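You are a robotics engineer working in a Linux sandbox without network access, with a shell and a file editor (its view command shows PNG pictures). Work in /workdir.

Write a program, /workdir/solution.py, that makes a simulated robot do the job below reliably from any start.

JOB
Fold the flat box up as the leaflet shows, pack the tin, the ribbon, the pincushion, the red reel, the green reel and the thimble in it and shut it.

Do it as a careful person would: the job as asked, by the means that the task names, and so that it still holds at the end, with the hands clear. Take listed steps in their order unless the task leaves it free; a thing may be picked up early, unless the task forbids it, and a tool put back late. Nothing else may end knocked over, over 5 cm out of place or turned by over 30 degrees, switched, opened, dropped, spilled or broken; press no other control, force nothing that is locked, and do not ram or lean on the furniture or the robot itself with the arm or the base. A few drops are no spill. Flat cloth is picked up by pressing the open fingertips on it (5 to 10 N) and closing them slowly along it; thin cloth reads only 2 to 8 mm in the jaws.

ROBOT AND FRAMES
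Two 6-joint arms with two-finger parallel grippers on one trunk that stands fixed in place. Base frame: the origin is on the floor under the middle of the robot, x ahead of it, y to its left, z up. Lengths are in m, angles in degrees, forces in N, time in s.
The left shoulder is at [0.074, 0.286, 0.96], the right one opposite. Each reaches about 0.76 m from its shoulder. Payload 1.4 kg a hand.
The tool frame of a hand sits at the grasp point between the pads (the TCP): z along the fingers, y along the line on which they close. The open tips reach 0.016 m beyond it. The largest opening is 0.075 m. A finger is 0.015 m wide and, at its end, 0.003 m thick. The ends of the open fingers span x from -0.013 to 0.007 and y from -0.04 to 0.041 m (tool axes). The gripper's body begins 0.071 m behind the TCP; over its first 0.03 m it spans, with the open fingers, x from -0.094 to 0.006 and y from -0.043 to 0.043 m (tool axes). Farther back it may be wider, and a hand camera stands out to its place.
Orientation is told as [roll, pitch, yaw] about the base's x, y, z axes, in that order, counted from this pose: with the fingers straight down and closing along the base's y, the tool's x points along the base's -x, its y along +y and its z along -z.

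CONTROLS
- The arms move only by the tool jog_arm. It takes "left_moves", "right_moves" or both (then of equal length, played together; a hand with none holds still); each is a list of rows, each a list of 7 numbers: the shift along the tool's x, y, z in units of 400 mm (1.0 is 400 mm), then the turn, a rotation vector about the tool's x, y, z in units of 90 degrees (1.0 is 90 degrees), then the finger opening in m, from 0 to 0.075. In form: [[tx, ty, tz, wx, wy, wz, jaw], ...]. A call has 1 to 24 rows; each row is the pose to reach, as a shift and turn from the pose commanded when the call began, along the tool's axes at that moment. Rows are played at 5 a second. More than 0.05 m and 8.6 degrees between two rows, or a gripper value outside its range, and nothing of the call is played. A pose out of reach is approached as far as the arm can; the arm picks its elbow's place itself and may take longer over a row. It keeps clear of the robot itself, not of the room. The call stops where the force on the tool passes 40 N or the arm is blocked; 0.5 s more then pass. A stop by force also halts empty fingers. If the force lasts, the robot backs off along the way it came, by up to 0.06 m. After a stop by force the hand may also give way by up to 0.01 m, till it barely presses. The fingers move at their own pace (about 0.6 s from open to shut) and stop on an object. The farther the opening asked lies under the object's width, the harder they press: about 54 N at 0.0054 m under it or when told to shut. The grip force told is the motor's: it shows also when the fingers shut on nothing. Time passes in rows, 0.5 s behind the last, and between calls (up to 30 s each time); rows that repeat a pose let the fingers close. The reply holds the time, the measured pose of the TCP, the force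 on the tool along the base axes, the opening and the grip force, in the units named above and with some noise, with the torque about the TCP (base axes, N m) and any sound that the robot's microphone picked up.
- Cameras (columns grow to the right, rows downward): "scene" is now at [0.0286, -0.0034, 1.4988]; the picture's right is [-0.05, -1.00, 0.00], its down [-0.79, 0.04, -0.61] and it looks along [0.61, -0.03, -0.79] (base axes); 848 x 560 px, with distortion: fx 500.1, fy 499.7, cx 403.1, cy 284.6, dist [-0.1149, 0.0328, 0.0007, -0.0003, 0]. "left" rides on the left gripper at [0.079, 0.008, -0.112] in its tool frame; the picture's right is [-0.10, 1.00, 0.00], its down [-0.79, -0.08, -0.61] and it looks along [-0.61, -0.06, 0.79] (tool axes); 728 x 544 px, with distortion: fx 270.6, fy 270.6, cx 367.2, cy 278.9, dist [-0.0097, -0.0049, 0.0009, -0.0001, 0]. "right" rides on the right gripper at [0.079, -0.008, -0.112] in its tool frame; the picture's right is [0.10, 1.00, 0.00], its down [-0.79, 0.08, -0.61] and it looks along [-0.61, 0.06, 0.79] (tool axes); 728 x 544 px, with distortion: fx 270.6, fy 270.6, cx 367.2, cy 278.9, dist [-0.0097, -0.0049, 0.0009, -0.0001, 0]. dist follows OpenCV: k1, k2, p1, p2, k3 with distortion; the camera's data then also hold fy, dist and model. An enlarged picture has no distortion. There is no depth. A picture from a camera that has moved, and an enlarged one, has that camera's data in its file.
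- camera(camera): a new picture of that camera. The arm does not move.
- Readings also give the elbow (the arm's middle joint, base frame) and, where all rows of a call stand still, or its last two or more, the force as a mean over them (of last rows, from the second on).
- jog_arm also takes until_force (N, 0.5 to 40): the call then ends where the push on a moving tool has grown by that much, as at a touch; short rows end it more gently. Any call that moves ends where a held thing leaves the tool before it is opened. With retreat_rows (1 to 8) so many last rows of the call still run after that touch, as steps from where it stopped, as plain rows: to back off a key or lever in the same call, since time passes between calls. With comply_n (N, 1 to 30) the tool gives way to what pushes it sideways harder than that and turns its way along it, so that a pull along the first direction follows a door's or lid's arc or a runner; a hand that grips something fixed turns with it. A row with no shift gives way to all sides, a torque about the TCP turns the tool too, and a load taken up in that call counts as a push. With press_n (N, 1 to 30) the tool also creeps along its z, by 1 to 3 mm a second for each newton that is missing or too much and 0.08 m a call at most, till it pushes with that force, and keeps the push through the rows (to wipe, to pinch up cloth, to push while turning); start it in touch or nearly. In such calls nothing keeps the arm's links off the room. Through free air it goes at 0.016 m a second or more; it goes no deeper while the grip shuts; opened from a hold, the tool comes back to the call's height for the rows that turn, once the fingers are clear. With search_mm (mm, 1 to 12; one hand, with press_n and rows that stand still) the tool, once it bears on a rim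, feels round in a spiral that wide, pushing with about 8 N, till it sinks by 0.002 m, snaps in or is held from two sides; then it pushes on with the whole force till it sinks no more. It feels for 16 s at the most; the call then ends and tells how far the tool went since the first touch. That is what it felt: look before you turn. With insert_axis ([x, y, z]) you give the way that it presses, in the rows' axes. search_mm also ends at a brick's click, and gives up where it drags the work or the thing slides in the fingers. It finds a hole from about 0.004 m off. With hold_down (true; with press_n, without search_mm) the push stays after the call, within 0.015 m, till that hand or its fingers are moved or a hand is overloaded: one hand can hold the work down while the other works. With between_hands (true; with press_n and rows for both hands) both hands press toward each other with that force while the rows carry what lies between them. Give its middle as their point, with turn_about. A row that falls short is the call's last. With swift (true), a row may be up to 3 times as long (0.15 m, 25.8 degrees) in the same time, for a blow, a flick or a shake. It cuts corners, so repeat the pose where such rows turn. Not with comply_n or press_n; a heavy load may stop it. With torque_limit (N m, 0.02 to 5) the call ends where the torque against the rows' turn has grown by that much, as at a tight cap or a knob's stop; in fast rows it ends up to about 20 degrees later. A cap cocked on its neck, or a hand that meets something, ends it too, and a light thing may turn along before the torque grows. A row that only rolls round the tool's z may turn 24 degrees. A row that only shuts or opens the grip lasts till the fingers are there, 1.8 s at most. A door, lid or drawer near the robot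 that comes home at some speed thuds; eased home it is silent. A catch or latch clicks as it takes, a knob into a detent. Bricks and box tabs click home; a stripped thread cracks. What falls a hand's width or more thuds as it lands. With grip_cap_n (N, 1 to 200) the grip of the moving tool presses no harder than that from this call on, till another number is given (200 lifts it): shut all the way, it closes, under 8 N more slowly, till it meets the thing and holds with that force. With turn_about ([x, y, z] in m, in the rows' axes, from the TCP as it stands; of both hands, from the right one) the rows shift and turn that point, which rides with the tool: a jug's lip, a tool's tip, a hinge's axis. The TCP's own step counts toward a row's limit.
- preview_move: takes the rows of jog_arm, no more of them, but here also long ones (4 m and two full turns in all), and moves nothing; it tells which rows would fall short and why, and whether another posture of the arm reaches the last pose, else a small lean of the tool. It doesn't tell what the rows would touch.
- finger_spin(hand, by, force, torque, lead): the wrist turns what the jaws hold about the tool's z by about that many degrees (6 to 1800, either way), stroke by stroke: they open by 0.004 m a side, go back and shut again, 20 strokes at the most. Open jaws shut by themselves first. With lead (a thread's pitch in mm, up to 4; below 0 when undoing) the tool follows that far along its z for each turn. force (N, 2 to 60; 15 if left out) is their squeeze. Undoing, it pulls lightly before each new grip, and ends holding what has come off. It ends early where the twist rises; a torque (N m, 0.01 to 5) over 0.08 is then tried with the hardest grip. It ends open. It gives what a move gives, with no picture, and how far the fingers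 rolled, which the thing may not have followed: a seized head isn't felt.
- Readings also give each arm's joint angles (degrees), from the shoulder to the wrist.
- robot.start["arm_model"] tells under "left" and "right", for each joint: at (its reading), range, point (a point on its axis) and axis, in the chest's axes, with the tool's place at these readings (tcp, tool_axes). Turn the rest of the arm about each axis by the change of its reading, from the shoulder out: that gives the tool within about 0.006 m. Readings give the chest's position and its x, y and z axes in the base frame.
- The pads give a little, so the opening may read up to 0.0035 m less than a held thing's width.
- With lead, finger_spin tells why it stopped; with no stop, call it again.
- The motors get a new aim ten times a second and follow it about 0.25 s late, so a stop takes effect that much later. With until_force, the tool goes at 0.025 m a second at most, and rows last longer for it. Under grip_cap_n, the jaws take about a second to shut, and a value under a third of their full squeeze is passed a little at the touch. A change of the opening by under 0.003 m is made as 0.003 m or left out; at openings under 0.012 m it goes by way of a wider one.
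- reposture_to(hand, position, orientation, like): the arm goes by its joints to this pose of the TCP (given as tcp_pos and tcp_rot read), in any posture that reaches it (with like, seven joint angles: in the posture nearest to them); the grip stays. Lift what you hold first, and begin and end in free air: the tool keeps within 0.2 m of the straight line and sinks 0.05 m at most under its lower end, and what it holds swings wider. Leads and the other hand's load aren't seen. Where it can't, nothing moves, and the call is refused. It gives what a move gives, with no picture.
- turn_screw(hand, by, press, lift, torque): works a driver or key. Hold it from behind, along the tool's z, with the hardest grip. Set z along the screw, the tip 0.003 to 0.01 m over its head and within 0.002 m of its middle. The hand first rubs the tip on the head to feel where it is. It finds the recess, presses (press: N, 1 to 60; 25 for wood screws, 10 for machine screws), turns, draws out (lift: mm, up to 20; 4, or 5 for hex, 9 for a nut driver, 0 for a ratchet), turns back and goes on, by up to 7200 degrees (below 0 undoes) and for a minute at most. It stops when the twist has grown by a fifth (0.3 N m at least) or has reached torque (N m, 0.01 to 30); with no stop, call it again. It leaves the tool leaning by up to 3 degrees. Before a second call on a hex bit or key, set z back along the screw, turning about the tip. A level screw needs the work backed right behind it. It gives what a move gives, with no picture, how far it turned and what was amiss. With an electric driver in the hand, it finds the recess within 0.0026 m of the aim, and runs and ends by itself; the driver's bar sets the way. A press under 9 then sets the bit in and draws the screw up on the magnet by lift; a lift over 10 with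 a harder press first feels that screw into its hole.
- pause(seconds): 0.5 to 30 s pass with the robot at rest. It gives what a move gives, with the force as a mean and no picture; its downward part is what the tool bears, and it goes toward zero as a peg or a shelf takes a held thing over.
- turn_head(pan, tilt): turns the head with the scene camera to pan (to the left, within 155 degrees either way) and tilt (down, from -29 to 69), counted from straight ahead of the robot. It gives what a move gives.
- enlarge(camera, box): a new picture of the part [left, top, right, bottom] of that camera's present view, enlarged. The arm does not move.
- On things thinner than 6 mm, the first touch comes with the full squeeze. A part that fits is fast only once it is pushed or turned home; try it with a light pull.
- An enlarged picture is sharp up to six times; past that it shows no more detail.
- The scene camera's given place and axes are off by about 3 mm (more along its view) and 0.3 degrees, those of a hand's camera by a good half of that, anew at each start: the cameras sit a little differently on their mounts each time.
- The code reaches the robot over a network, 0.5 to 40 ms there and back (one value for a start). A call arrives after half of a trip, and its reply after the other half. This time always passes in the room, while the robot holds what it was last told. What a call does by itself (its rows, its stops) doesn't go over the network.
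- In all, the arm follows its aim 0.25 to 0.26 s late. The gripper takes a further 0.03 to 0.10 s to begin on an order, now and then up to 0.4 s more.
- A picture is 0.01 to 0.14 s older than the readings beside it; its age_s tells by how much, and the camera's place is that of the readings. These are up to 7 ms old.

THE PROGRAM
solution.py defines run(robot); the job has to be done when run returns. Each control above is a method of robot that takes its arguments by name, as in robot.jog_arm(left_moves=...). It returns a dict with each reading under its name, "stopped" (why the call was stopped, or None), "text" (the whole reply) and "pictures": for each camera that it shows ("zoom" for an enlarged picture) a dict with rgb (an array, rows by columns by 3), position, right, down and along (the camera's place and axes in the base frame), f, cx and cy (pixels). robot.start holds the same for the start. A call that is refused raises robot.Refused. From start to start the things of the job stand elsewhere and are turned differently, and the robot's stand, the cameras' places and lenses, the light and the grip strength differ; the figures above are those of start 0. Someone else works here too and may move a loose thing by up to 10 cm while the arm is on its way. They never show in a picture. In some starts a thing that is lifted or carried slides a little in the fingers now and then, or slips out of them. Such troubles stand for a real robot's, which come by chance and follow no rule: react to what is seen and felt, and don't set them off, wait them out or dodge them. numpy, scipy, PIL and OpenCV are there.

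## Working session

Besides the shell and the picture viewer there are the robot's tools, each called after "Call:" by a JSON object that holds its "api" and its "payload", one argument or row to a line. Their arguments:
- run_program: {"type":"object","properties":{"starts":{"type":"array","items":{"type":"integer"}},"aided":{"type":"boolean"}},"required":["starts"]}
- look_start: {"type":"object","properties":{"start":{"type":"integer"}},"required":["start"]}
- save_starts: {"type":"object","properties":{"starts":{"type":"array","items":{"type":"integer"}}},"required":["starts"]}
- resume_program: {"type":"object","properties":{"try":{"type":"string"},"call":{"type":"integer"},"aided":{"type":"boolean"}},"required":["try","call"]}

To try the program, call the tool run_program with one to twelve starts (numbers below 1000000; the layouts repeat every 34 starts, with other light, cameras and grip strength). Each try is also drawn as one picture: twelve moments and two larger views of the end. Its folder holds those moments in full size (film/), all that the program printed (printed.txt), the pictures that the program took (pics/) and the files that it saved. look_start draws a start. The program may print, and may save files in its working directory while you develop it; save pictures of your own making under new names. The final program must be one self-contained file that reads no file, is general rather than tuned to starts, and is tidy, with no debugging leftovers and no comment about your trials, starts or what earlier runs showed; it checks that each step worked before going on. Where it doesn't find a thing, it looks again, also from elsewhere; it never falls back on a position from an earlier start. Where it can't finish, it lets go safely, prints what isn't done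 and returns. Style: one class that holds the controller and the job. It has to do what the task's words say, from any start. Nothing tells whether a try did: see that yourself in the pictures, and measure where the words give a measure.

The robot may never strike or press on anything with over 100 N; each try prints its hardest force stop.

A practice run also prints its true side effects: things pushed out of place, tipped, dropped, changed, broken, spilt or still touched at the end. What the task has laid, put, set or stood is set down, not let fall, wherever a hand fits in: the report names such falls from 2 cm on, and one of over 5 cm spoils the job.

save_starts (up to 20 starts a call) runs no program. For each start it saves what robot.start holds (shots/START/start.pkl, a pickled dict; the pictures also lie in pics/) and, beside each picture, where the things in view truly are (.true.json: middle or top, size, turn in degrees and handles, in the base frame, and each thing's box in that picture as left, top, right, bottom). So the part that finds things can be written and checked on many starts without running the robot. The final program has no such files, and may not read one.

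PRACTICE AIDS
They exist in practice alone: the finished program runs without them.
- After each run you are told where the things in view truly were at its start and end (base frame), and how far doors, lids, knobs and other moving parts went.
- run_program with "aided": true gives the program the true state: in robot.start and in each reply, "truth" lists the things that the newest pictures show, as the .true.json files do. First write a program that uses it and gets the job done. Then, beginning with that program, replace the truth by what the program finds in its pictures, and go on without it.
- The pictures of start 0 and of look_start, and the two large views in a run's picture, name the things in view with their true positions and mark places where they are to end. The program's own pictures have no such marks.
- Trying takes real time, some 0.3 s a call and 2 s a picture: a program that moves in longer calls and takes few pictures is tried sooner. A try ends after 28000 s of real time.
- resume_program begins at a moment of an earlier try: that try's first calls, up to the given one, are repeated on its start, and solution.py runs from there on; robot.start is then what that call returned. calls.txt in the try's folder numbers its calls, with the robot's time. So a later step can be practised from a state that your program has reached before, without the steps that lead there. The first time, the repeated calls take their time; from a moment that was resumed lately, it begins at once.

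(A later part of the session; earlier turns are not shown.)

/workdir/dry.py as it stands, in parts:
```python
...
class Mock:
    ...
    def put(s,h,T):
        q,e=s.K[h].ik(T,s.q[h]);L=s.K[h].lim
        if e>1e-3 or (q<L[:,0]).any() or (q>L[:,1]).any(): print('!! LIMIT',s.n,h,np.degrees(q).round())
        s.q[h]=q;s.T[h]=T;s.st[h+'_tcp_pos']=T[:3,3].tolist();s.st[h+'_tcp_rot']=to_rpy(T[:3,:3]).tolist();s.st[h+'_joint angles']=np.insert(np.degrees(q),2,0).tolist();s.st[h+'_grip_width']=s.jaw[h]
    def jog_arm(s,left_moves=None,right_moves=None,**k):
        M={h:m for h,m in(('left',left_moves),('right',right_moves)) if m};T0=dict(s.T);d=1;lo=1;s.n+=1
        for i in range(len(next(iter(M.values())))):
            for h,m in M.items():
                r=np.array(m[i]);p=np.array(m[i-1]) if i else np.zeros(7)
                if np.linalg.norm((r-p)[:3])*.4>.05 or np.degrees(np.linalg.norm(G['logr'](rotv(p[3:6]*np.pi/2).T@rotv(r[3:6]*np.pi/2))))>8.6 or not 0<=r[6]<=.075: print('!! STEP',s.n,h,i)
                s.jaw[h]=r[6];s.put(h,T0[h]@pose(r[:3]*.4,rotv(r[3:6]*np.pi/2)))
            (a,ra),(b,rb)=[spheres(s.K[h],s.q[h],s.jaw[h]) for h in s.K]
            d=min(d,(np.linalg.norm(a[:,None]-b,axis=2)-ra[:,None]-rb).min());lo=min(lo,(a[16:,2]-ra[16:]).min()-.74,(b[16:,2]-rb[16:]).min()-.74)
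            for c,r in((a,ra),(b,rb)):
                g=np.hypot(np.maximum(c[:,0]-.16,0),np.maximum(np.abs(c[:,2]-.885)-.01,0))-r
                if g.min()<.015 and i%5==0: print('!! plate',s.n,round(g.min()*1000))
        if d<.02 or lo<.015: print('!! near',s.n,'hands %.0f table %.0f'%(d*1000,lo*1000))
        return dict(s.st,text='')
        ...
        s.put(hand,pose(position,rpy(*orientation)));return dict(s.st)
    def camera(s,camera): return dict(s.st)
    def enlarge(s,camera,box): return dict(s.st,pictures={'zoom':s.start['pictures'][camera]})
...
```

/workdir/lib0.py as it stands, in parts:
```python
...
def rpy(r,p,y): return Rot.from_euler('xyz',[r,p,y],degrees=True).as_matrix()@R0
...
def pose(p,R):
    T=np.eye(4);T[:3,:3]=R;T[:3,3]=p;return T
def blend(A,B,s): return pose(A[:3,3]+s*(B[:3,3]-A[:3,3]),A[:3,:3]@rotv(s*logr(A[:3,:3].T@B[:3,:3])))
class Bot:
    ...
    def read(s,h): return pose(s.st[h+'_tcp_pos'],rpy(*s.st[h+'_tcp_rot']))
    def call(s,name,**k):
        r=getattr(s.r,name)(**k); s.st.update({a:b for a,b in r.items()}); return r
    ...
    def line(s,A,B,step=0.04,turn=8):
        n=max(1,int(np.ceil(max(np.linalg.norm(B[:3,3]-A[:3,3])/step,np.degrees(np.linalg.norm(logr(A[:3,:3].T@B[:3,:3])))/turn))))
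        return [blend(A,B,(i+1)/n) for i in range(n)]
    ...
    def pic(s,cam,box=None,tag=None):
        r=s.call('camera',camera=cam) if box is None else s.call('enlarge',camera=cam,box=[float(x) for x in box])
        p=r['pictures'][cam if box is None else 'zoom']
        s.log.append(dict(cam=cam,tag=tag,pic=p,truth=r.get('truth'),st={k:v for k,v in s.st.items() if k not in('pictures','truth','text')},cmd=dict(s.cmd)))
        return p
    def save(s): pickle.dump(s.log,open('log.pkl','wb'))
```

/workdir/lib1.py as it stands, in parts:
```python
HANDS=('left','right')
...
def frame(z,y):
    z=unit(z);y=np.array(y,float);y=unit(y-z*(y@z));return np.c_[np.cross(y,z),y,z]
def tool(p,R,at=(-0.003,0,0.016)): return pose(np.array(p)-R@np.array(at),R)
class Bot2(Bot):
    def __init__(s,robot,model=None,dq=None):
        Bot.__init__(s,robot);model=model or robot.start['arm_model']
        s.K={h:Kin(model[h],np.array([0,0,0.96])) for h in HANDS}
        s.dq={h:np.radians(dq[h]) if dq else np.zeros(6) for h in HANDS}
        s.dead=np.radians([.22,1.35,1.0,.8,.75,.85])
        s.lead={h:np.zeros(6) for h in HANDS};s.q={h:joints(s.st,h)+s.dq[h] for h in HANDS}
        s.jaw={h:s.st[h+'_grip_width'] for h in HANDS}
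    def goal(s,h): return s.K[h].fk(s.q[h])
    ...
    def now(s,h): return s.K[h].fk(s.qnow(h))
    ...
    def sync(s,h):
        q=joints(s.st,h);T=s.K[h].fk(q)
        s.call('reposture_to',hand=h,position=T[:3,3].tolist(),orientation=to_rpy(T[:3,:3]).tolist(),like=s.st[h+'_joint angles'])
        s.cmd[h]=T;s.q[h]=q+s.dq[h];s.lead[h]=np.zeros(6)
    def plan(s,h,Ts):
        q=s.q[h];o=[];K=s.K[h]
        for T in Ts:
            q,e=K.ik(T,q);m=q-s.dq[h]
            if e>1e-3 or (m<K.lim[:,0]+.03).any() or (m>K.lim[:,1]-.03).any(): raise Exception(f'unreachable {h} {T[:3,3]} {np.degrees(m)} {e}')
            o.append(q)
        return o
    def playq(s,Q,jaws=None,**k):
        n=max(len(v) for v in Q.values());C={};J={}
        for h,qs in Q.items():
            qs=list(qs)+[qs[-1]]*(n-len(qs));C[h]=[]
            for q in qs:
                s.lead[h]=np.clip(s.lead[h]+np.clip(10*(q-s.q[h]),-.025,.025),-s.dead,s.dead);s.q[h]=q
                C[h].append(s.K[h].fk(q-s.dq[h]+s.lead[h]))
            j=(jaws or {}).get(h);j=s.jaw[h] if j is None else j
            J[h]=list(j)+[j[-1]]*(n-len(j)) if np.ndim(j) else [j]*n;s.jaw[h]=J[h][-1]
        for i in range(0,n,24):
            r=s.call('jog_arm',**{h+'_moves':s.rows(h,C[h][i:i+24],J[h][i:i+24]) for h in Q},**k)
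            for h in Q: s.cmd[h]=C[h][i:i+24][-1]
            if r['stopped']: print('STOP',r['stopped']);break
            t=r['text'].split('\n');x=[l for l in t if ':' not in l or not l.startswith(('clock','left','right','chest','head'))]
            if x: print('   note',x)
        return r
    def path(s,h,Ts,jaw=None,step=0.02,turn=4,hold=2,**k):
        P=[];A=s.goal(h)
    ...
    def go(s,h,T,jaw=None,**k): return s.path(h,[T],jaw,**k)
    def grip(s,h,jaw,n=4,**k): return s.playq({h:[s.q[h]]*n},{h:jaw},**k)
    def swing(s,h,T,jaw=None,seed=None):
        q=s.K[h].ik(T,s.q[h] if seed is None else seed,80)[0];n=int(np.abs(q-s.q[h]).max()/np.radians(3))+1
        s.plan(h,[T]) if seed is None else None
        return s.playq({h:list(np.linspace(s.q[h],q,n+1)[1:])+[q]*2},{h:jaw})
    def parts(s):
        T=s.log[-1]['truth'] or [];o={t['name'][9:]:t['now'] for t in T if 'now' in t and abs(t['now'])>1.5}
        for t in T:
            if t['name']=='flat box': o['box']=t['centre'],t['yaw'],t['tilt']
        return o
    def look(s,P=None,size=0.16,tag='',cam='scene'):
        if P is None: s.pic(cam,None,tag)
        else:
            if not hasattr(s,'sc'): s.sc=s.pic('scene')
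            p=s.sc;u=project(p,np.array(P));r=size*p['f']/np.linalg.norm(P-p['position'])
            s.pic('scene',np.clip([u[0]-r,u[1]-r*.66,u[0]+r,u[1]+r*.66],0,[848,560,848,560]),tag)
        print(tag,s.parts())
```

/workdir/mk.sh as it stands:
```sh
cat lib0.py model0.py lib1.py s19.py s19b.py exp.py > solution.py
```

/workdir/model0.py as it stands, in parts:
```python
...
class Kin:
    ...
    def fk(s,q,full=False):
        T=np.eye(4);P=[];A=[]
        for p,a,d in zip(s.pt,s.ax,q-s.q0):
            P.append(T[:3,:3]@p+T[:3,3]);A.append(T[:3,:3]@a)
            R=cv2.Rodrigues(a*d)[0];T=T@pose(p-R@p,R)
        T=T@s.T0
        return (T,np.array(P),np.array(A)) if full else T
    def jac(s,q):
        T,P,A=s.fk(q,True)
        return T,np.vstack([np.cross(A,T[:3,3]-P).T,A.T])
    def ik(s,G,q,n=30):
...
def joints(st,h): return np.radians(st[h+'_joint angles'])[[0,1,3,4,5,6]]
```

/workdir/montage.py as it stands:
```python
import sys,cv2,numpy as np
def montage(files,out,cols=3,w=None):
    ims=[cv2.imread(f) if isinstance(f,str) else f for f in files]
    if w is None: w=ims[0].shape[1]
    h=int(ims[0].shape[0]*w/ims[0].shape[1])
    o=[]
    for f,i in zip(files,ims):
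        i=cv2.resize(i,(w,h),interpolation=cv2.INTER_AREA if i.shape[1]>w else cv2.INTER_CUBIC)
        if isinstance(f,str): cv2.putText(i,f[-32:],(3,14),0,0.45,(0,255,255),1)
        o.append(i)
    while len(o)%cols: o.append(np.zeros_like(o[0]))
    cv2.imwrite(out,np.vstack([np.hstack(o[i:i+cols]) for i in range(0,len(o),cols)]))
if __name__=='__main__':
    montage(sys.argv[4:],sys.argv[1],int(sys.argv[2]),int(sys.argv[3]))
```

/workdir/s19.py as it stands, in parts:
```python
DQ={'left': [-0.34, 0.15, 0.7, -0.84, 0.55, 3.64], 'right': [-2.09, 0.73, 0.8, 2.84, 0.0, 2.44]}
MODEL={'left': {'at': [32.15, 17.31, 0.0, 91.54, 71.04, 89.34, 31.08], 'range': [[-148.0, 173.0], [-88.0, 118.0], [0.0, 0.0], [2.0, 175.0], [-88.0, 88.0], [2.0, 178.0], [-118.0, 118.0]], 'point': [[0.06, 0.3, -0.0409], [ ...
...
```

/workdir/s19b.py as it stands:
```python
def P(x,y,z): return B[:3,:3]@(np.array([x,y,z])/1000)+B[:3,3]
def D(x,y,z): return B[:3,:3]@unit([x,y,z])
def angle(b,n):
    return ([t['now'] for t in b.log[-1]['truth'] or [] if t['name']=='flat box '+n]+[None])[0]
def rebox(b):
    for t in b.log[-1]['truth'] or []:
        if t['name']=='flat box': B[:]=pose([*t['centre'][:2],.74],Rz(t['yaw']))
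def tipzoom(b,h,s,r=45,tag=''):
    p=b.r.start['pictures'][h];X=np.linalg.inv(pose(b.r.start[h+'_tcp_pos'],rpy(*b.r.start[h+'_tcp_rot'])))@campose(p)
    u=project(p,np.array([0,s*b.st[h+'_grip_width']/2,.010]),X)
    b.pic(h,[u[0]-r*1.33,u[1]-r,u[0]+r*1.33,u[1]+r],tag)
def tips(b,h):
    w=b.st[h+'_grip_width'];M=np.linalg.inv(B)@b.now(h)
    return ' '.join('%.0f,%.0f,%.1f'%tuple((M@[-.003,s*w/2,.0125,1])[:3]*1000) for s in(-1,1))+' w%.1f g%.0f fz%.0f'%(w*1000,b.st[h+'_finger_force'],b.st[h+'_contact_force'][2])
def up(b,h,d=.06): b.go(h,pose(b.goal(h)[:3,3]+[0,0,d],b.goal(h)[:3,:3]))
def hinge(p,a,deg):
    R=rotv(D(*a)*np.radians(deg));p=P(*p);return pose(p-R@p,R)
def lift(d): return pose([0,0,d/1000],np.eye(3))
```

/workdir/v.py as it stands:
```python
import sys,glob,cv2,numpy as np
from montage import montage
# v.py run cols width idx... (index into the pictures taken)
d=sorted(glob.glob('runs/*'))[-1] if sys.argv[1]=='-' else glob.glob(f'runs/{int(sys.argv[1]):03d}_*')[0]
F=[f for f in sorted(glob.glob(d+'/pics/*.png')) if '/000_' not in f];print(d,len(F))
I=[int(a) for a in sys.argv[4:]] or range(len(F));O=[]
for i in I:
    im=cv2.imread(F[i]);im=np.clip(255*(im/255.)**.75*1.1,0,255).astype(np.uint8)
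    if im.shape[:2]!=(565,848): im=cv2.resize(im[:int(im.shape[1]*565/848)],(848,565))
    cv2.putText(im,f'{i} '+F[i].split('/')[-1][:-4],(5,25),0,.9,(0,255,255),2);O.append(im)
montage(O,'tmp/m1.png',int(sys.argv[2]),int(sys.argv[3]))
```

View /workdir/tmp/m1.png

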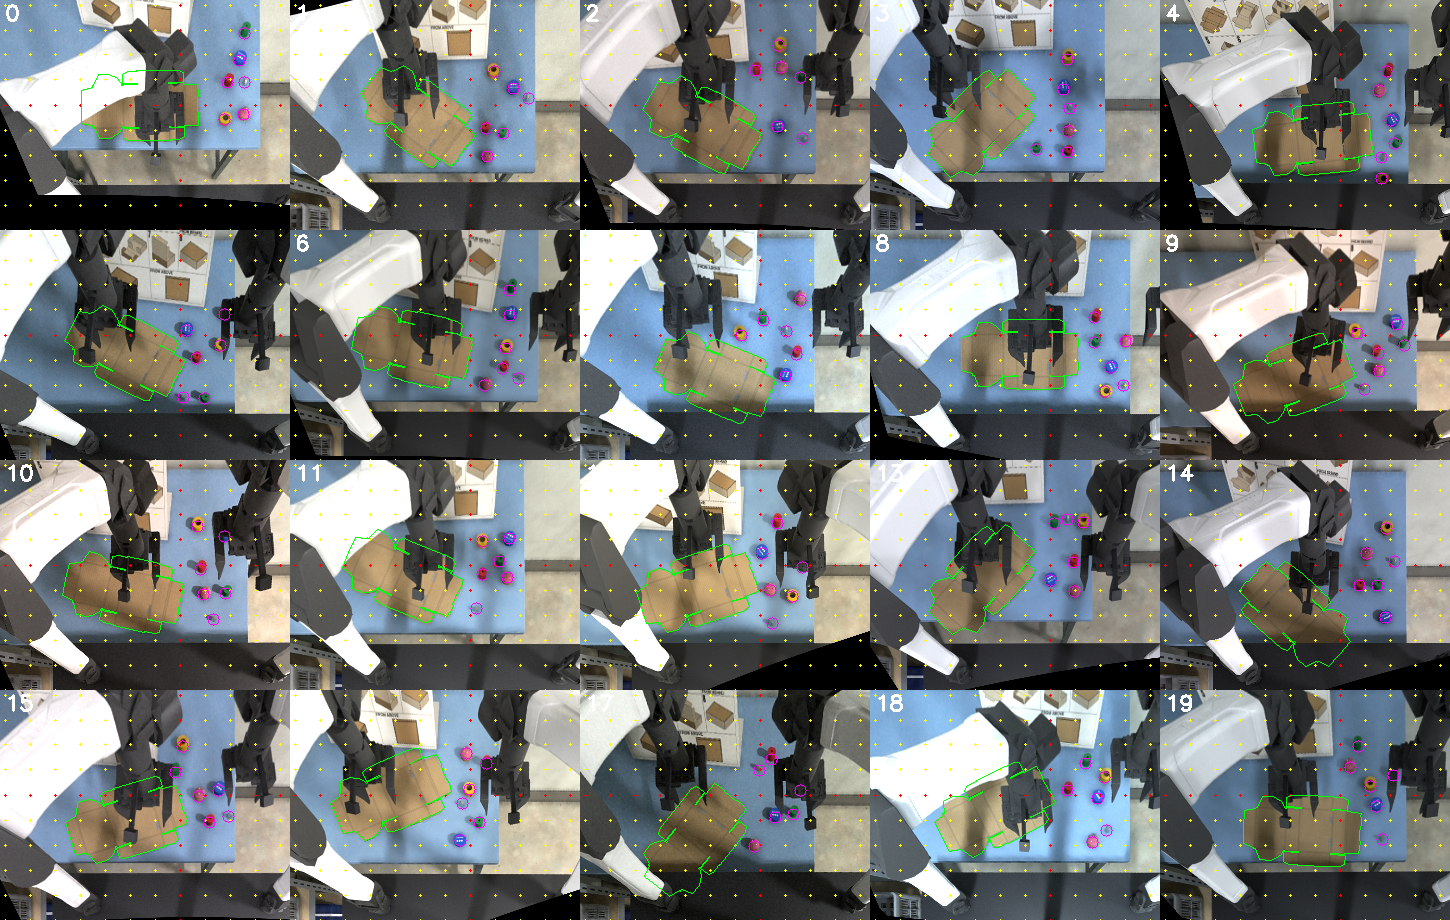

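```bash
cd /workdir && python3 - <<'EOF'
s=open('lib1.py').read()
s=s.replace("""            if r['stopped']: print('STOP',r['stopped']);break
            t=r['text'].split('\\n');x=[l for l in t if ':' not in l or not l.startswith(('clock','left','right','chest','head'))]
            if x: print('   note',x)
""","""            x=[l for l in r['text'].split('\\n') if not l.startswith(('clock','left','right','chest','head','stops so far','stopped'))]
            if x: print('   note',x)
            if r['stopped']:
                print('STOP',r['stopped'][:90])
                for h in Q: s.sync(h)
                break
""")
open('lib1.py','w').write(s)
EOF
cat > fold.py <<'EOF'
Z=np.array([0,0,1.])
class Panel:
    def __init__(s,b,h,name,c,u,W,sg=None):
        s.b=b;s.h=h;s.name=name;s.c=np.array([*c,0.]);s.u=np.array([*u,0.]);s.W=W
        def roll(g):
            s.sg=g;return abs(b.K[h].ik(s.T(0,0,0,.05),b.q[h]*[1,1,1,1,1,0],80)[0][5])
        s.sg=sg or min((1,-1),key=roll)
    def T(s,x,z,th,jaw):
        th=np.radians(th);u=s.u;R=frame(D(*(u*np.sin(th)-Z*np.cos(th))),s.sg*D(*(u*np.cos(th)+Z*np.sin(th))))
        return tool(P(*(s.c+u*x+Z*z)),R,(-0.003,-s.sg*jaw/2,0.0125))
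    def tp(s):
        b,h=s.b,s.h;w=b.st[h+'_grip_width'];M=np.linalg.inv(B)@b.now(h);o=[(M@[-.003,k*s.sg*w/2,.0125,1])[:3]*1000-s.c for k in(-1,1)]
        return ' '.join('%.0f,%.1f'%(p@s.u,p[2]) for p in o)+' w%.1f g%.0f fz%.0f'%(w*1000,b.st[h+'_finger_force'],b.st[h+'_contact_force'][2])
    def say(s,t,pic=True):
        if pic: s.b.pic(s.h)
        print('  ',t,s.tp(),s.b.parts() if pic else '')
    def run(s,keys,hold=0,jaw=None,**k):
        """keys: (x,z,th,jaw,rows), the first is the start"""
        Ts=[];J=[]
        for a,c in zip(keys,keys[1:]):
            for f in np.linspace(0,1,c[4]+1)[1:]:
                v=np.array(a[:4])*(1-f)+np.array(c[:4])*f;Ts.append(s.T(*v));J.append(v[3])
        q=s.b.plan(s.h,Ts);return s.b.playq({s.h:q+q[-1:]*hold},{s.h:J if jaw is None else jaw},**k)
    def start(s,top=42,dn=-55,cap=25):
        b,h=s.b,s.h;jaw=(s.W+9)/1000;th=-1.5;print(s.name)
        b.swing(h,s.T(-5,25,th,jaw),jaw=jaw,seed=b.q[h]*[1,1,1,1,1,0])
        s.run([(-5,25,th,jaw),(-5,8,th,jaw,3),(-5,dn,th,jaw,8)],1);s.say('down',0)
        b.grip(h,0,n=2,grip_cap_n=cap);s.say('shut',0);j=b.st[h+'_grip_width']
        if j*1000<s.W-9: return False
        x=-5+(jaw-j)*500
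        s.run([(x,dn,th,j),(x,dn*.8,10,j,4),(x,-14,22,j,4)],jaw=0);s.say('22')
        s.run([(x,-14,22,j),(x,-8,top,j,6)],jaw=0);s.say('top')
        s.run([(x,-8,top,j),(x-2,-4,top,jaw,2),(-2,-4,-2,jaw,10)],1);s.say('upright');rebox(b)
        return True
    def close(s,over=20,cap=25):
        b,h=s.b,s.h;jaw=(s.W+9)/1000
        s.run([(-2,-4,-2,jaw),(-2,-4,0,.045,2),(-2,8,5,.0,9)],2,grip_cap_n=cap);s.say('pinched')
        s.run([(-2,8,5,0),(-2,-2,over,0,5)],2);s.say('over')
        s.run([(-2,-2,over,0),(-6,8,2,.012,5),(-14,10,0,.03,2),(-14,70,0,.03,3)],1);s.say('away');rebox(b)
EOF
echo 'cat lib0.py model0.py lib1.py s19.py s19b.py fold.py exp.py > solution.py' > mk.sh
cat > exp.py <<'EOF'
def run(robot):
  b=Bot2(robot,MODEL,DQ)
  try:
    for h in HANDS: b.sync(h)
    b.call('turn_head',pan=15,tilt=62)
    b.go('right',pose([0.28,-0.35,1.0],rpy(0,0,0)))
    h='left'
    for a in (('right side',(86.5,0),(1,0),53.5),('left side',(-86.5,0),(-1,0),53.5)):
        p=Panel(b,h,*a)
        if p.start(): p.close()
        else: b.grip(h,.06);up(b,h,.12)
    b.go(h,pose([0.3,0.4,1.0],rpy(0,0,0)));b.look(P(0,0,20),.25,'end')
  finally: b.save()
EOF
sh mk.sh && sed -i "s/s.st\[h+'_grip_width'\]=s.jaw\[h\]/s.st[h+'_grip_width']=s.jaw[h] or .049/" dry.py && python3 dry.py
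```

```text
dry ok
```

Call:
{"api": "run_program", "payload": {
  "starts": [19],
  "aided": true
}}

```text
start 19: the program ran to its end; ended at 57 s after 30 calls; force stops 0; side effects: none; picture: runs/022_start19/film.png
truly, at the start (base frame, m): flat box middle [0.356, 0.097, 0.741], turned -3.0 degrees; tin middle [0.455, -0.147, 0.75], turned -59.0 degrees; flat box inside top [0.356, 0.099, 0.743], turned -3.0 degrees; ribbon middle [0.536, -0.123, 0.75], turned -149.0 degrees; pincushion middle [0.611, -0.041, 0.754], turned -13.0 degrees; red reel middle [0.578, -0.215, 0.755], turned -128.0 degrees; green reel middle [0.695, -0.074, 0.755], turned -25.0 degrees; thimble middle [0.322, -0.168, 0.751], turned -140.0 degrees; flat box left side middle [0.243, 0.103, 0.741], turned to -0.0 degrees (shut 90.0, open 0.0); flat box back wall middle [0.361, 0.19, 0.741], turned to -0.0 degrees (shut 90.0, open 0.0); flat box left back ear middle [0.249, 0.196, 0.741], turned to 0.0 degrees (shut 90.0, open 0.0); flat box front wall middle [0.351, 0.004, 0.741], turned to -0.0 degrees (shut 90.0, open 0.0); flat box left front ear middle [0.238, 0.011, 0.741], turned to -0.0 degrees (shut 90.0, open 0.0); flat box wall top middle [0.349, -0.026, 0.741], turned to -0.0 degrees (shut 90.0, open 0.0); flat box right side middle [0.469, 0.091, 0.741], turned to -0.0 degrees (shut 90.0, open 0.0); flat box inner wall middle [0.347, -0.055, 0.741], turned to -0.0 degrees (shut 90.0, open 0.0)
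truly, at the end (base frame, m): flat box middle [0.328, 0.112, 0.742], turned -4.0 degrees; tin middle [0.455, -0.147, 0.75], turned -59.0 degrees; flat box inside top [0.328, 0.114, 0.743], turned -4.0 degrees; ribbon middle [0.536, -0.123, 0.75], turned -149.0 degrees; pincushion middle [0.611, -0.041, 0.754], turned -13.0 degrees; red reel middle [0.578, -0.215, 0.755], turned -128.0 degrees; green reel middle [0.695, -0.074, 0.755], turned -25.0 degrees; thimble middle [0.322, -0.168, 0.751], turned -140.0 degrees; flat box lid flap middle [0.345, 0.376, 0.742], turned to 0.0 degrees (shut 90.0, open 0.0); flat box lid middle [0.34, 0.293, 0.742], turned to -0.0 degrees (shut 90.0, open 0.0); flat box left lid wing middle [0.239, 0.303, 0.742], turned to 0.0 degrees (shut 90.0, open 0.0); flat box right lid wing middle [0.441, 0.29, 0.742], turned to 0.2 degrees (shut 90.0, open 0.0); flat box back wall middle [0.334, 0.205, 0.742], turned to -0.0 degrees (shut 90.0, open 0.0); flat box left back ear middle [0.221, 0.212, 0.742], turned to 0.0 degrees (shut 90.0, open 0.0); flat box right back ear middle [0.447, 0.197, 0.742], turned to 0.2 degrees (shut 90.0, open 0.0); flat box left side middle [0.215, 0.12, 0.742], turned to 0.0 degrees (shut 90.0, open 0.0)
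truly, parts that move: flat box left side turns from 90 (shut) to 0 (open) degrees: -0 at the start, -0 to -0 on the way, 0 at the end; flat box back wall turns from 90 (shut) to 0 (open) degrees: -0 at the start, -0 to -0 on the way, -0 at the end; flat box left back ear turns from 90 (shut) to 0 (open) degrees: 0 at the start, 0 to 0 on the way, 0 at the end; flat box front wall turns from 90 (shut) to 0 (open) degrees: -0 at the start, -0 to 0.1 on the way, 0 at the end; flat box left front ear turns from 90 (shut) to 0 (open) degrees: -0 at the start, -0 to -0 on the way, 0 at the end; flat box wall top turns from 90 (shut) to 0 (open) degrees: -0 at the start, -0 to -0 on the way, 0 at the end; flat box right side turns from 90 (shut) to 0 (open) degrees: -0 at the start, -0 to 1.4 on the way, 1.4 at the end; flat box inner wall turns from 90 (shut) to 0 (open) degrees: -0 at the start, -0 to -0 on the way, -0 at the end
right side
   down -5,-0.2 57,-2.8 w62.1 g0 fz22 
   shut 7,-0.3 54,-1.5 w46.4 g21 fz21 
   22 22,6.6 35,12.4 w14.4 g0 fz1 {'box': ([0.359, 0.096, 0.742], -3.0, 0)}
   top 18,7.1 18,7.1 w0.0 g44 fz-1 {'box': ([0.358, 0.098, 0.742], -2.0, 0)}
   upright 7,2.7 69,2.7 w62.1 g0 fz3 {'box': ([0.346, 0.102, 0.742], -3.0, 0)}
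   pinched -3,4.8 -3,4.8 w0.0 g41 fz-1 {'box': ([0.326, 0.114, 0.742], -4.0, 0)}
   over -2,4.5 -2,4.5 w0.0 g41 fz3 {'box': ([0.328, 0.113, 0.742], -4.0, 0)}
   away -14,72.9 16,73.0 w29.8 g0 fz-1 {'box': ([0.328, 0.112, 0.742], -4.0, 0)}
left side
STOP stopped in row 20 (left hand): the arm was blocked (arm near the robot's body); the comman
   down -24,29.7 38,28.6 w62.7 g0 fz0 
   shut 8,27.7 8,27.7 w0.0 g15 fz-1 
end {'box': ([0.328, 0.112, 0.742], -4.0, 0)}
```

```bash
cd /workdir
cat > kp.py <<'EOF'
exec(open('lib0.py').read());exec(open('model0.py').read());exec(open('s19.py').read())
import glob
K={h:Kin(MODEL[h],np.array([0,0,.96])) for h in MODEL};X=[];Y=[]
for d in sorted(glob.glob('runs/0*start19'))[4:]:
    try:L=pickle.load(open(d+'/log.pkl','rb'))
    except: continue
    for l in L:
        for h in K:
            st=l['st'];q=joints(st,h);M=pose(st[h+'_tcp_pos'],rpy(*st[h+'_tcp_rot']));qc,e=K[h].ik(l['cmd'][h],q)
            T,J=K[h].jac(q);tau=J.T@np.r_[st[h+'_contact_force'],st[h+'_moment']]
            if np.abs(qc-q).max()<.4: X.append(qc-q);Y.append(-tau)
X=np.array(X);Y=np.array(Y);print(len(X))
for j in range(6):
    A=np.c_[X[:,j],np.ones(len(X))];w=np.ones(len(X))
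    for i in range(10):
        c=np.linalg.lstsq(A*w[:,None],Y[:,j]*w,rcond=None)[0];r=Y[:,j]-A@c;w=1/np.sqrt(1+(r/(np.median(np.abs(r))*2))**2)
    print(j,c.round(2),np.median(np.abs(r)).round(3),np.degrees(np.percentile(X[:,j],[2,98])).round(1))
EOF
python3 kp.py
```

```text
334
0 [59.08 -0.05] 0.214 [-0.6  1. ]
1 [65.34  0.95] 0.88 [-2.2  4.8]
2 [75.85  0.18] 0.284 [-1.3  2.2]
3 [7.62 0.14] 0.259 [-6.6  6.2]
4 [10.09 -0.  ] 0.086 [-2.1  0.9]
5 [11.06  0.01] 0.047 [-1.   1.7]
```

```bash
cd /workdir && python3 - <<'EOF'
s=open('lib1.py').read()
s=s.replace("def playq(s,Q,jaws=None,**k):","def playq(s,Q,jaws=None,W=None,**k):")
s=s.replace("""            for q in qs:
                s.lead[h]=np.clip(s.lead[h]+np.clip(10*(q-s.q[h]),-.025,.025),-s.dead,s.dead);s.q[h]=q
                C[h].append(s.K[h].fk(q-s.dq[h]+s.lead[h]))
""","""            ws=list((W or {}).get(h,[s.w[h]]));ws+=ws[-1:]*(n-len(ws))
            for q,w in zip(qs,ws):
                o=s.K[h].jac(q)[1].T@w/KP
                s.lead[h]=np.clip(s.lead[h]+np.clip(10*(q-s.q[h])+(o-s.off[h]),-.025,.025),-s.dead,s.dead);s.q[h]=q;s.off[h]=o;s.w[h]=w
                C[h].append(s.K[h].fk(q-s.dq[h]+s.lead[h]+o))
""")
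s=s.replace("s.cmd[h]=T;s.q[h]=q+s.dq[h];s.lead[h]=np.zeros(6)","s.cmd[h]=T;s.q[h]=q+s.dq[h];s.lead[h]=np.zeros(6);s.w[h]=np.zeros(6);s.off[h]=np.zeros(6)")
s=s.replace("        s.jaw={h:s.st[h+'_grip_width'] for h in HANDS}","        s.jaw={h:s.st[h+'_grip_width'] for h in HANDS};s.w={h:np.zeros(6) for h in HANDS};s.off=dict(s.w)")
s="KP=np.array([80,80,80,10,10,10.])\n"+s
open('lib1.py','w').write(s)
s=open('fold.py').read()
i=s.index("    def run(s,keys")
s=s[:i]+'''    def run(s,keys,hold=0,jaw=None,**k):
        """keys: dicts of x,z,th,j (inner tip place, lean, opening), N (down), H (inward), at (share toward the outer tip), M (fold moment), n rows"""
        Ts=[];J=[];W=[]
        for c in keys:
            a=s.k;c={**a,**c};s.k=c
            for f in np.linspace(0,1,c['n']+1)[1:]:
                v={k:a[k]*(1-f)+c[k]*f for k in c};T=s.T(v['x'],v['z'],v['th'],v['j']);Ts.append(T);J.append(v['j'])
                F=D(*-s.u)*v['H']-Z*v['N'];r=T[:3,:3]@[-.003,s.sg*v['j']*(v['at']-.5),.0125]
                W.append(np.r_[F,np.cross(r,F)+v['M']*D(*np.cross(s.u,Z))])
        q=s.b.plan(s.h,Ts);return s.b.playq({s.h:q+q[-1:]*hold},{s.h:J if jaw is None else jaw},{s.h:W},**k)
    def over(s,x,z,th,j):
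        b,h=s.b,s.h;s.k=dict(x=x,z=z,th=th,j=j,N=0,H=0,at=.5,M=0,n=1)
        b.swing(h,s.T(x,z,th,j),jaw=j,seed=b.q[h]*[1,1,1,1,1,0])
    def start(s,N=26,H=4,cap=13,top=35):
        b,h=s.b,s.h;jaw=.073;x=s.W+4-73;print(s.name,N,H,cap)
        s.over(x,25,-2.4,jaw)
        s.run([dict(z=7,n=3),dict(z=3,N=6,at=.5,n=2),dict(N=N,at=.25,n=4)],1);s.say('down',0)
        b.grip(h,0,n=2,grip_cap_n=cap-3);s.say('shut',0);j=b.st[h+'_grip_width']
        s.k.update(x=x+(jaw-j)*500,j=j);a=0
        if j*1000>s.W-2:
            s.run([dict(at=.1,H=H,x=s.W-j*1000,n=2),dict(th=6,at=0,M=.25,n=3)],jaw=0,grip_cap_n=cap);s.say('6')
            for th in (15,top):
                if (angle(b,s.name) or 0)<3: break
                s.run([dict(th=th,n=int((th-s.k['th'])/3))],jaw=0);s.say(th)
        j=b.st[h+'_grip_width'];a=angle(b,s.name) or 0
        s.run([dict(N=3,H=0,M=0,n=3)],jaw=j)
        s.run([dict(z=10,j=min(.075,j+.012),n=2),dict(z=60,th=0,n=8)],1);s.say('away');rebox(b)
        return a
'''
open('fold.py','w').write(s)
EOF
cat > exp.py <<'EOF'
def run(robot):
  b=Bot2(robot,MODEL,DQ)
  try:
    for h in HANDS: b.sync(h)
    b.call('turn_head',pan=15,tilt=62)
    b.go('right',pose([0.28,-0.35,1.0],rpy(0,0,0)))
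    h='left'
    for a in (('right side',(86.5,0),(1,0),53.5),('right lid wing',(82,197),(1,0),45.6),('lid flap',(0,243.1),(0,1),44.6),('inner wall',(0,-126.3),(0,-1),50.7)):
        p=Panel(b,h,*a)
        for i in range(2):
            if p.start()>20: break
    b.go(h,pose([0.3,0.4,1.0],rpy(0,0,0)));b.look(P(0,0,20),.25,'end')
  finally: b.save()
EOF
sh mk.sh && python3 dry.py
```

```text
!! near 4 hands 304 table -12
!! near 5 hands 334 table -12Traceback (most recent call last):
  File "/workdir/dry.py", line 43, in <module>
    G['run'](Mock(G.get('START',19)));print('dry ok')
    ~~~~~~~~^^^^^^^^^^^^^^^^^^^^^^^^^
  File "<string>", line 246, in run
  File "<string>", line 232, in start
  File "<string>", line 177, in angle
IndexError: list index out of range
```

Call:
{"api": "run_program", "payload": {
  "starts": [19],
  "aided": true
}}

```text
start 19: the program crashed; ended at 28 s after 15 calls; force stops 0; side effects: kit box is still touched; picture: runs/023_start19/film.png
truly, at the start (base frame, m): flat box middle [0.356, 0.097, 0.741], turned -3.0 degrees; tin middle [0.455, -0.147, 0.75], turned -59.0 degrees; flat box inside top [0.356, 0.099, 0.743], turned -3.0 degrees; ribbon middle [0.536, -0.123, 0.75], turned -149.0 degrees; pincushion middle [0.611, -0.041, 0.754], turned -13.0 degrees; red reel middle [0.578, -0.215, 0.755], turned -128.0 degrees; green reel middle [0.695, -0.074, 0.755], turned -25.0 degrees; thimble middle [0.322, -0.168, 0.751], turned -140.0 degrees; flat box left side middle [0.243, 0.103, 0.741], turned to -0.0 degrees (shut 90.0, open 0.0); flat box back wall middle [0.361, 0.19, 0.741], turned to -0.0 degrees (shut 90.0, open 0.0); flat box left back ear middle [0.249, 0.196, 0.741], turned to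 0.0 degrees (shut 90.0, open 0.0); flat box front wall middle [0.351, 0.004, 0.741], turned to -0.0 degrees (shut 90.0, open 0.0); flat box left front ear middle [0.238, 0.011, 0.741], turned to -0.0 degrees (shut 90.0, open 0.0); flat box wall top middle [0.349, -0.026, 0.741], turned to -0.0 degrees (shut 90.0, open 0.0); flat box right side middle [0.469, 0.091, 0.741], turned to -0.0 degrees (shut 90.0, open 0.0); flat box inner wall middle [0.347, -0.055, 0.741], turned to -0.0 degrees (shut 90.0, open 0.0)
truly, at the end (base frame, m): flat box middle [0.355, 0.097, 0.741], turned -3.0 degrees; tin middle [0.455, -0.147, 0.75], turned -59.0 degrees; flat box inside top [0.355, 0.099, 0.743], turned -3.0 degrees; ribbon middle [0.536, -0.123, 0.75], turned -149.0 degrees; pincushion middle [0.611, -0.041, 0.754], turned -13.0 degrees; red reel middle [0.578, -0.215, 0.755], turned -128.0 degrees; green reel middle [0.695, -0.074, 0.755], turned -25.0 degrees; thimble middle [0.322, -0.168, 0.751], turned -140.0 degrees; flat box right side middle [0.466, 0.09, 0.749], turned to 17.2 degrees (shut 90.0, open 0.0); flat box right back ear middle [0.472, 0.183, 0.749], turned to 0.0 degrees (shut 90.0, open 0.0); flat box right front ear middle [0.461, -0.002, 0.749], turned to 0.0 degrees (shut 90.0, open 0.0); flat box back wall middle [0.36, 0.19, 0.742], turned to 0.0 degrees (shut 90.0, open 0.0); flat box front wall middle [0.349, 0.004, 0.742], turned to 0.1 degrees (shut 90.0, open 0.0); flat box wall top middle [0.347, -0.026, 0.742], turned to -0.0 degrees (shut 90.0, open 0.0); flat box inner wall middle [0.345, -0.055, 0.742], turned to -0.0 degrees (shut 90.0, open 0.0); flat box right lid wing middle [0.467, 0.275, 0.742], turned to 0.0 degrees (shut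 90.0, open 0.0)
truly, parts that move: flat box left side turns from 90 (shut) to 0 (open) degrees: -0 at the start, -0 to -0 on the way, -0 at the end; flat box back wall turns from 90 (shut) to 0 (open) degrees: -0 at the start, -0 to -0 on the way, 0 at the end; flat box left back ear turns from 90 (shut) to 0 (open) degrees: 0 at the start, 0 to 0 on the way, 0 at the end; flat box front wall turns from 90 (shut) to 0 (open) degrees: -0 at the start, -0 to 0.1 on the way, 0.1 at the end; flat box left front ear turns from 90 (shut) to 0 (open) degrees: -0 at the start, -0 to -0 on the way, -0 at the end; flat box wall top turns from 90 (shut) to 0 (open) degrees: -0 at the start, -0 to -0 on the way, -0 at the end; flat box right side turns from 90 (shut) to 0 (open) degrees: -0 at the start, -0 to 22.3 on the way, 17.2 at the end; flat box inner wall turns from 90 (shut) to 0 (open) degrees: -0 at the start, -0 to -0 on the way, -0 at the end
right side 26 4 13
   down -20,-0.8 54,-4.8 w74.2 g0 fz30 
   shut -16,-2.2 52,-5.6 w67.8 g12 fz29 
   6 -19,-0.7 48,5.6 w67.2 g9 fz22 {'right side': 11.1, 'box': ([0.358, 0.097, 0.741], -3.0, 0)}
   15 -22,-0.6 43,15.1 w66.2 g13 fz22 {'right side': 22.3, 'box': ([0.358, 0.097, 0.741], -3.0, 0)}
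   35 -18,-0.6 23,25.9 w49.3 g0 fz19 {'right side': 17.2, 'box': ([0.354, 0.097, 0.741], -3.0, 0)}
Traceback (most recent call last):
  File "solution.py", line 246, in run
    if p.start()>20: break
       ~~~~~~~^^
  File "solution.py", line 233, in start
    s.run([dict(N=3,H=0,M=0,n=3)],jaw=j)
    ~~~~~^^^^^^^^^^^^^^^^^^^^^^^^^^^^^^^
  File "solution.py", line 217, in run
    q=s.b.plan(s.h,Ts);return s.b.playq({s.h:q+q[-1:]*hold},{s.h:J if jaw is None else jaw},{s.h:W},**k)
                              ~~~~~~~~~^^^^^^^^^^^^^^^^^^^^^^^^^^^^^^^^^^^^^^^^^^^^^^^^^^^^^^^^^^^^^^^^^
  File "solution.py", line 138, in playq
    r=s.call('jog_arm',**{h+'_moves':s.rows(h,C[h][i:i+24],J[h][i:i+24]) for h in Q},**k)
  File "solution.py", line 22, in call
    r=getattr(s.r,name)(**k); s.st.update({a:b for a,b in r.items()}); return r
Refused: row 1 steps farther than a row can; nothing moved
```

```bash
cd /workdir
python3 - <<'EOF'
s=open('lib1.py').read()
s=s.replace("""        for i in range(0,n,24):
            r=s.call""","""        C2={h:[] for h in Q};J2={h:[] for h in Q}
        for i in range(n):
            A={h:C[h][i-1] if i else s.cmd[h] for h in Q};m=max(len(s.line(A[h],C[h][i],.048,8.3)) for h in Q)
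            for h in Q: C2[h]+=[blend(A[h],C[h][i],(f+1)/m) for f in range(m)];J2[h]+=[J[h][i]]*m
        C,J=C2,J2;n=len(C[h])
        for i in range(0,n,24):
            r=s.call""")
open('lib1.py','w').write(s)
s=open('fold.py').read()
i=s.index("    def start(s,N=26")
s=s[:i]+'''    def shut(s,cap):
        b,h=s.b,s.h;b.grip(h,0,n=2,grip_cap_n=cap);j=b.st[h+'_grip_width']
        s.k.update(x=s.k['x']+(s.k['j']-j)*500,j=j);return j*1000
    def rock(s,th,N,H,cap):
        j=s.k['j'];s.run([dict(at=.1,H=H,N=N,n=2),dict(th=5,at=0,M=.25,n=2),dict(th=th,n=int((th-5)/3))],jaw=0,grip_cap_n=cap);s.say('rock %d'%th)
        w=s.b.st[s.h+'_grip_width'];s.k.update(x=s.k['x']+(j-w)*500,j=w)
        s.run([dict(j=min(.075,j+.005),H=0,M=0,N=14,n=2),dict(th=-2.4,at=.2,n=int(th/4)+1)]);s.say('upright')
    def start(s,over=110):
        b,h=s.b,s.h;jaw=min(.073,(s.W+22)/1000);x=s.W+4-jaw*1000;print(s.name)
        s.over(x,25,-2.4,jaw)
        s.run([dict(z=7,n=3),dict(z=3,N=6,at=.5,n=2),dict(N=24,at=.2,n=4)],1);s.say('down',0)
        w=s.shut(9);s.say('shut',0);s.k['x']=s.W-w
        s.rock(17,26,4,13)
        s.run([dict(N=20,n=1)]);s.shut(8);s.say('shut',0)
        s.rock(30,20,2,10)
        s.run([dict(N=6,at=.5,n=1),dict(x=-2,j=.042,n=3),dict(j=0,z=10,th=4,N=4,n=9)],2,grip_cap_n=25);s.say('pinched')
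        s.run([dict(th=over-90,z=4,N=6,M=.25,n=5)],2);s.say('over')
        s.run([dict(th=5,N=0,M=0,z=8,n=3),dict(j=.03,x=-16,th=0,n=3)],1);s.say('open')
        s.run([dict(z=70,n=3)],1);s.say('away');rebox(b)
'''
open('fold.py','w').write(s)
s=open('s19b.py').read()
s=s.replace("for t in b.log[-1]['truth'] or [] if t['name']=='flat box '+n]+[None])[0]","for t in b.log[-1]['truth'] or [] if t['name']=='flat box '+n]+[None])[0]")
open('s19b.py','w').write(s)
s=open('dry.py').read()
s=s.replace("def camera(s,camera): return dict(s.st)","def camera(s,camera): return dict(s.st)")
s=s.replace("if d<.02 or lo<.015","if d<.02 or (lo<.015 and '-t' in sys.argv)")
open('dry.py','w').write(s)
EOF
cat > exp.py <<'EOF'
def run(robot):
  b=Bot2(robot,MODEL,DQ)
  try:
    for h in HANDS: b.sync(h)
    b.call('turn_head',pan=15,tilt=62)
    b.go('right',pose([0.28,-0.35,1.0],rpy(0,0,0)))
    h='left'
    for a in (('right side',(86.5,0),(1,0),53.5),('lid flap',(0,243.1),(0,1),44.6),('right lid wing',(82,197),(1,0),45.6)):
        Panel(b,h,*a).start()
    b.go(h,pose([0.3,0.4,1.0],rpy(0,0,0)));b.look(P(0,0,20),.25,'end')
  finally: b.save()
EOF
sh mk.sh && python3 dry.py
```

```text
dry ok
```

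Call:
{"api": "run_program", "payload": {
  "starts": [19],
  "aided": true
}}

```text
start 19: the program ran to its end; ended at 132 s after 73 calls; force stops 0; side effects: none; picture: runs/024_start19/film.png
truly, at the start (base frame, m): flat box middle [0.356, 0.097, 0.741], turned -3.0 degrees; tin middle [0.455, -0.147, 0.75], turned -59.0 degrees; flat box inside top [0.356, 0.099, 0.743], turned -3.0 degrees; ribbon middle [0.536, -0.123, 0.75], turned -149.0 degrees; pincushion middle [0.611, -0.041, 0.754], turned -13.0 degrees; red reel middle [0.578, -0.215, 0.755], turned -128.0 degrees; green reel middle [0.695, -0.074, 0.755], turned -25.0 degrees; thimble middle [0.322, -0.168, 0.751], turned -140.0 degrees; flat box left side middle [0.243, 0.103, 0.741], turned to -0.0 degrees (shut 90.0, open 0.0); flat box back wall middle [0.361, 0.19, 0.741], turned to -0.0 degrees (shut 90.0, open 0.0); flat box left back ear middle [0.249, 0.196, 0.741], turned to 0.0 degrees (shut 90.0, open 0.0); flat box front wall middle [0.351, 0.004, 0.741], turned to -0.0 degrees (shut 90.0, open 0.0); flat box left front ear middle [0.238, 0.011, 0.741], turned to -0.0 degrees (shut 90.0, open 0.0); flat box wall top middle [0.349, -0.026, 0.741], turned to -0.0 degrees (shut 90.0, open 0.0); flat box right side middle [0.469, 0.091, 0.741], turned to -0.0 degrees (shut 90.0, open 0.0); flat box inner wall middle [0.347, -0.055, 0.741], turned to -0.0 degrees (shut 90.0, open 0.0)
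truly, at the end (base frame, m): flat box middle [0.324, 0.072, 0.742], turned -3.0 degrees; tin middle [0.455, -0.147, 0.75], turned -59.0 degrees; flat box inside top [0.324, 0.073, 0.743], turned -3.0 degrees; ribbon middle [0.536, -0.123, 0.75], turned -149.0 degrees; pincushion middle [0.611, -0.041, 0.754], turned -13.0 degrees; red reel middle [0.578, -0.215, 0.755], turned -128.0 degrees; green reel middle [0.695, -0.074, 0.755], turned -25.0 degrees; thimble middle [0.322, -0.168, 0.751], turned -140.0 degrees; flat box lid flap middle [0.34, 0.334, 0.751], turned to 24.1 degrees (shut 90.0, open 0.0); flat box lid middle [0.335, 0.253, 0.742], turned to -0.0 degrees (shut 90.0, open 0.0); flat box left lid wing middle [0.233, 0.262, 0.742], turned to 0.1 degrees (shut 90.0, open 0.0); flat box right lid wing middle [0.436, 0.249, 0.744], turned to 6.7 degrees (shut 90.0, open 0.0); flat box back wall middle [0.329, 0.165, 0.742], turned to -0.0 degrees (shut 90.0, open 0.0); flat box left back ear middle [0.217, 0.171, 0.742], turned to 0.0 degrees (shut 90.0, open 0.0); flat box inner wall middle [0.315, -0.081, 0.742], turned to 0.0 degrees (shut 90.0, open 0.0); flat box right back ear middle [0.442, 0.157, 0.744], turned to 0.2 degrees (shut 90.0, open 0.0)
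truly, parts that move: flat box left side turns from 90 (shut) to 0 (open) degrees: -0 at the start, -0 to -0 on the way, 0 at the end; flat box back wall turns from 90 (shut) to 0 (open) degrees: -0 at the start, -0.1 to 0.3 on the way, -0 at the end; flat box left back ear turns from 90 (shut) to 0 (open) degrees: 0 at the start, 0 to 0 on the way, 0 at the end; flat box front wall turns from 90 (shut) to 0 (open) degrees: -0 at the start, -0 to -0 on the way, 0 at the end; flat box left front ear turns from 90 (shut) to 0 (open) degrees: -0 at the start, -0 to -0 on the way, -0 at the end; flat box wall top turns from 90 (shut) to 0 (open) degrees: -0 at the start, -0 to -0 on the way, -0 at the end; flat box right side turns from 90 (shut) to 0 (open) degrees: -0 at the start, -0 to 24.5 on the way, 5.8 at the end; flat box inner wall turns from 90 (shut) to 0 (open) degrees: -0 at the start, -0 to -0 on the way, 0 at the end
{'box': ([0.335, 0.103, 0.743], -2.0, 1)}
   open -17,8.6 14,8.6 w30.4 g0 fz2 {'right side': 5.5, 'box': ([0.337, 0.1, 0.742], -3.0, 0)}
   away -16,72.4 14,72.4 w30.4 g0 fz-2 {'right side': 5.5, 'box': ([0.337, 0.1, 0.742], -3.0, 0)}
lid flap
   down -18,0.5 48,-1.8 w66.2 g0 fz29 
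   shut -17,0.5 47,-1.8 w64.6 g9 fz28 
   rock 17 -21,1.6 38,18.9 w61.4 g10 fz25 {'lid flap': 27.7, 'box': ([0.337, 0.101, 0.742], -3.0, 0)}
   upright -17,1.7 53,-0.7 w69.8 g0 fz14 {'lid flap': 7.9, 'box': ([0.337, 0.101, 0.742], -3.0, 0)}
   shut -15,0.9 52,-1.3 w67.5 g5 fz24 
   rock 30 -8,2.5 32,25.3 w45.4 g4 fz16 {'lid flap': 44.0, 'box': ([0.337, 0.099, 0.742], -3.0, 0)}
   upright -3,1.5 70,-0.5 w72.6 g0 fz15 {'lid flap': 20.5, 'box': ([0.337, 0.098, 0.742], -3.0, 0)}
   pinched -7,14.5 15,16.4 w21.8 g18 fz8 {'lid flap': 40.5, 'box': ([0.338, 0.08, 0.742], -3.0, 0)}
   over -10,17.5 9,24.9 w20.5 g23 fz23 {'lid flap': 57.7, 'box': ([0.338, 0.08, 0.742], -3.0, 0)}
   open -16,8.3 14,8.5 w29.8 g0 fz2 {'lid flap': 24.1, 'box': ([0.338, 0.072, 0.741], -3.0, 0)}
   away -17,71.2 13,71.1 w29.8 g0 fz-2 {'lid flap': 24.1, 'box': ([0.338, 0.07, 0.742], -3.0, 0)}
right lid wing
   down -22,-0.5 45,-4.0 w67.2 g0 fz28 
   shut -18,-0.6 45,-3.5 w63.0 g7 fz27 
   rock 17 -24,-0.0 32,15.5 w58.2 g9 fz22 {'right lid wing': 26.9, 'lid flap': 24.1, 'right side': 5.7, 'box': ([0.339, 0.07, 0.742], -3.0, 0)}
   upright -15,0.6 52,-1.9 w67.5 g0 fz15 {'right lid wing': 7.7, 'lid flap': 24.1, 'right side': 5.7, 'box': ([0.339, 0.07, 0.742], -3.0, 0)}
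   shut -13,-0.1 49,-2.8 w62.4 g5 fz21 
   rock 30 -15,0.9 15,16.6 w34.2 g0 fz13 {'right lid wing': 9.1, 'lid flap': 24.1, 'right side': 5.8, 'box': ([0.339, 0.07, 0.742], -3.0, 0)}
   upright -5,1.8 62,-2.1 w66.6 g0 fz16 {'right lid wing': 9.1, 'lid flap': 24.1, 'right side': 5.8, 'box': ([0.339, 0.07, 0.742], -3.0, 0)}
   pinched -9,4.5 -9,4.5 w0.0 g1 fz1 {'right lid wing': 2.4, 'lid flap': 24.1, 'right side': 5.8, 'box': ([0.319, 0.072, 0.742], 0.0, 0)}
   over -11,4.1 -11,4.1 w0.0 g0 fz7 {'right lid wing': 2.7, 'lid flap': 24.1, 'right side': 5.8, 'box': ([0.319, 0.072, 0.746], 0.0, 3)}
   open -17,7.3 13,7.2 w30.1 g0 fz1 {'right lid wing': 6.7, 'lid flap': 24.1, 'right side': 5.8, 'box': ([0.324, 0.072, 0.742], -3.0, 0)}
   away -14,71.2 16,71.3 w30.1 g0 fz-2 {'right lid wing': 6.7, 'lid flap': 24.1, 'right side': 5.8, 'box': ([0.324, 0.072, 0.742], -3.0, 0)}
end {'lid flap': 24.1, 'right lid wing': 6.7, 'box': ([0.324, 0.072, 0.742], -3.0, 0)}
```

```bash
cd /workdir && head -11 runs/024_start19/printed.txt | cut -c1-130; python3 v.py - 4 380 0 1 2 3 8 9 10 11 12 13 14 15
```

```text
right side
   down -20,-1.0 54,-5.1 w74.2 g0 fz26 
   shut -14,-1.1 54,-4.0 w68.2 g12 fz27 
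   rock 17 -22,-0.6 42,16.8 w66.6 g9 fz22 {'right side': 24.5, 'box': ([0.358, 0.097, 0.741], -3.0, 0)}
   upright -14,0.5 59,-2.3 w73.3 g0 fz14 {'right side': 5.8, 'box': ([0.358, 0.097, 0.741], -3.0, 0)}
   shut -12,-0.4 56,-3.2 w67.5 g10 fz22 
   rock 30 -14,1.1 24,20.6 w42.6 g0 fz16 {'right side': 7.0, 'box': ([0.357, 0.097, 0.741], -3.0, 0)}
   upright -5,1.6 67,-2.5 w72.3 g0 fz15 {'right side': 7.0, 'box': ([0.357, 0.097, 0.742], -3.0, 0)}
   pinched -5,4.1 4,4.8 w9.3 g0 fz2 {'box': ([0.333, 0.103, 0.742], -3.0, 0)}
   over -4,4.0 -4,4.0 w0.0 g44 fz4 {'box': ([0.335, 0.103, 0.743], -2.0, 1)}
   open -17,8.6 14,8.6 w30.4 g0 fz2 {'right side': 5.5, 'box': ([0.337, 0.1, 0.742], -3.0, 0)}
runs/024_start19 26
```

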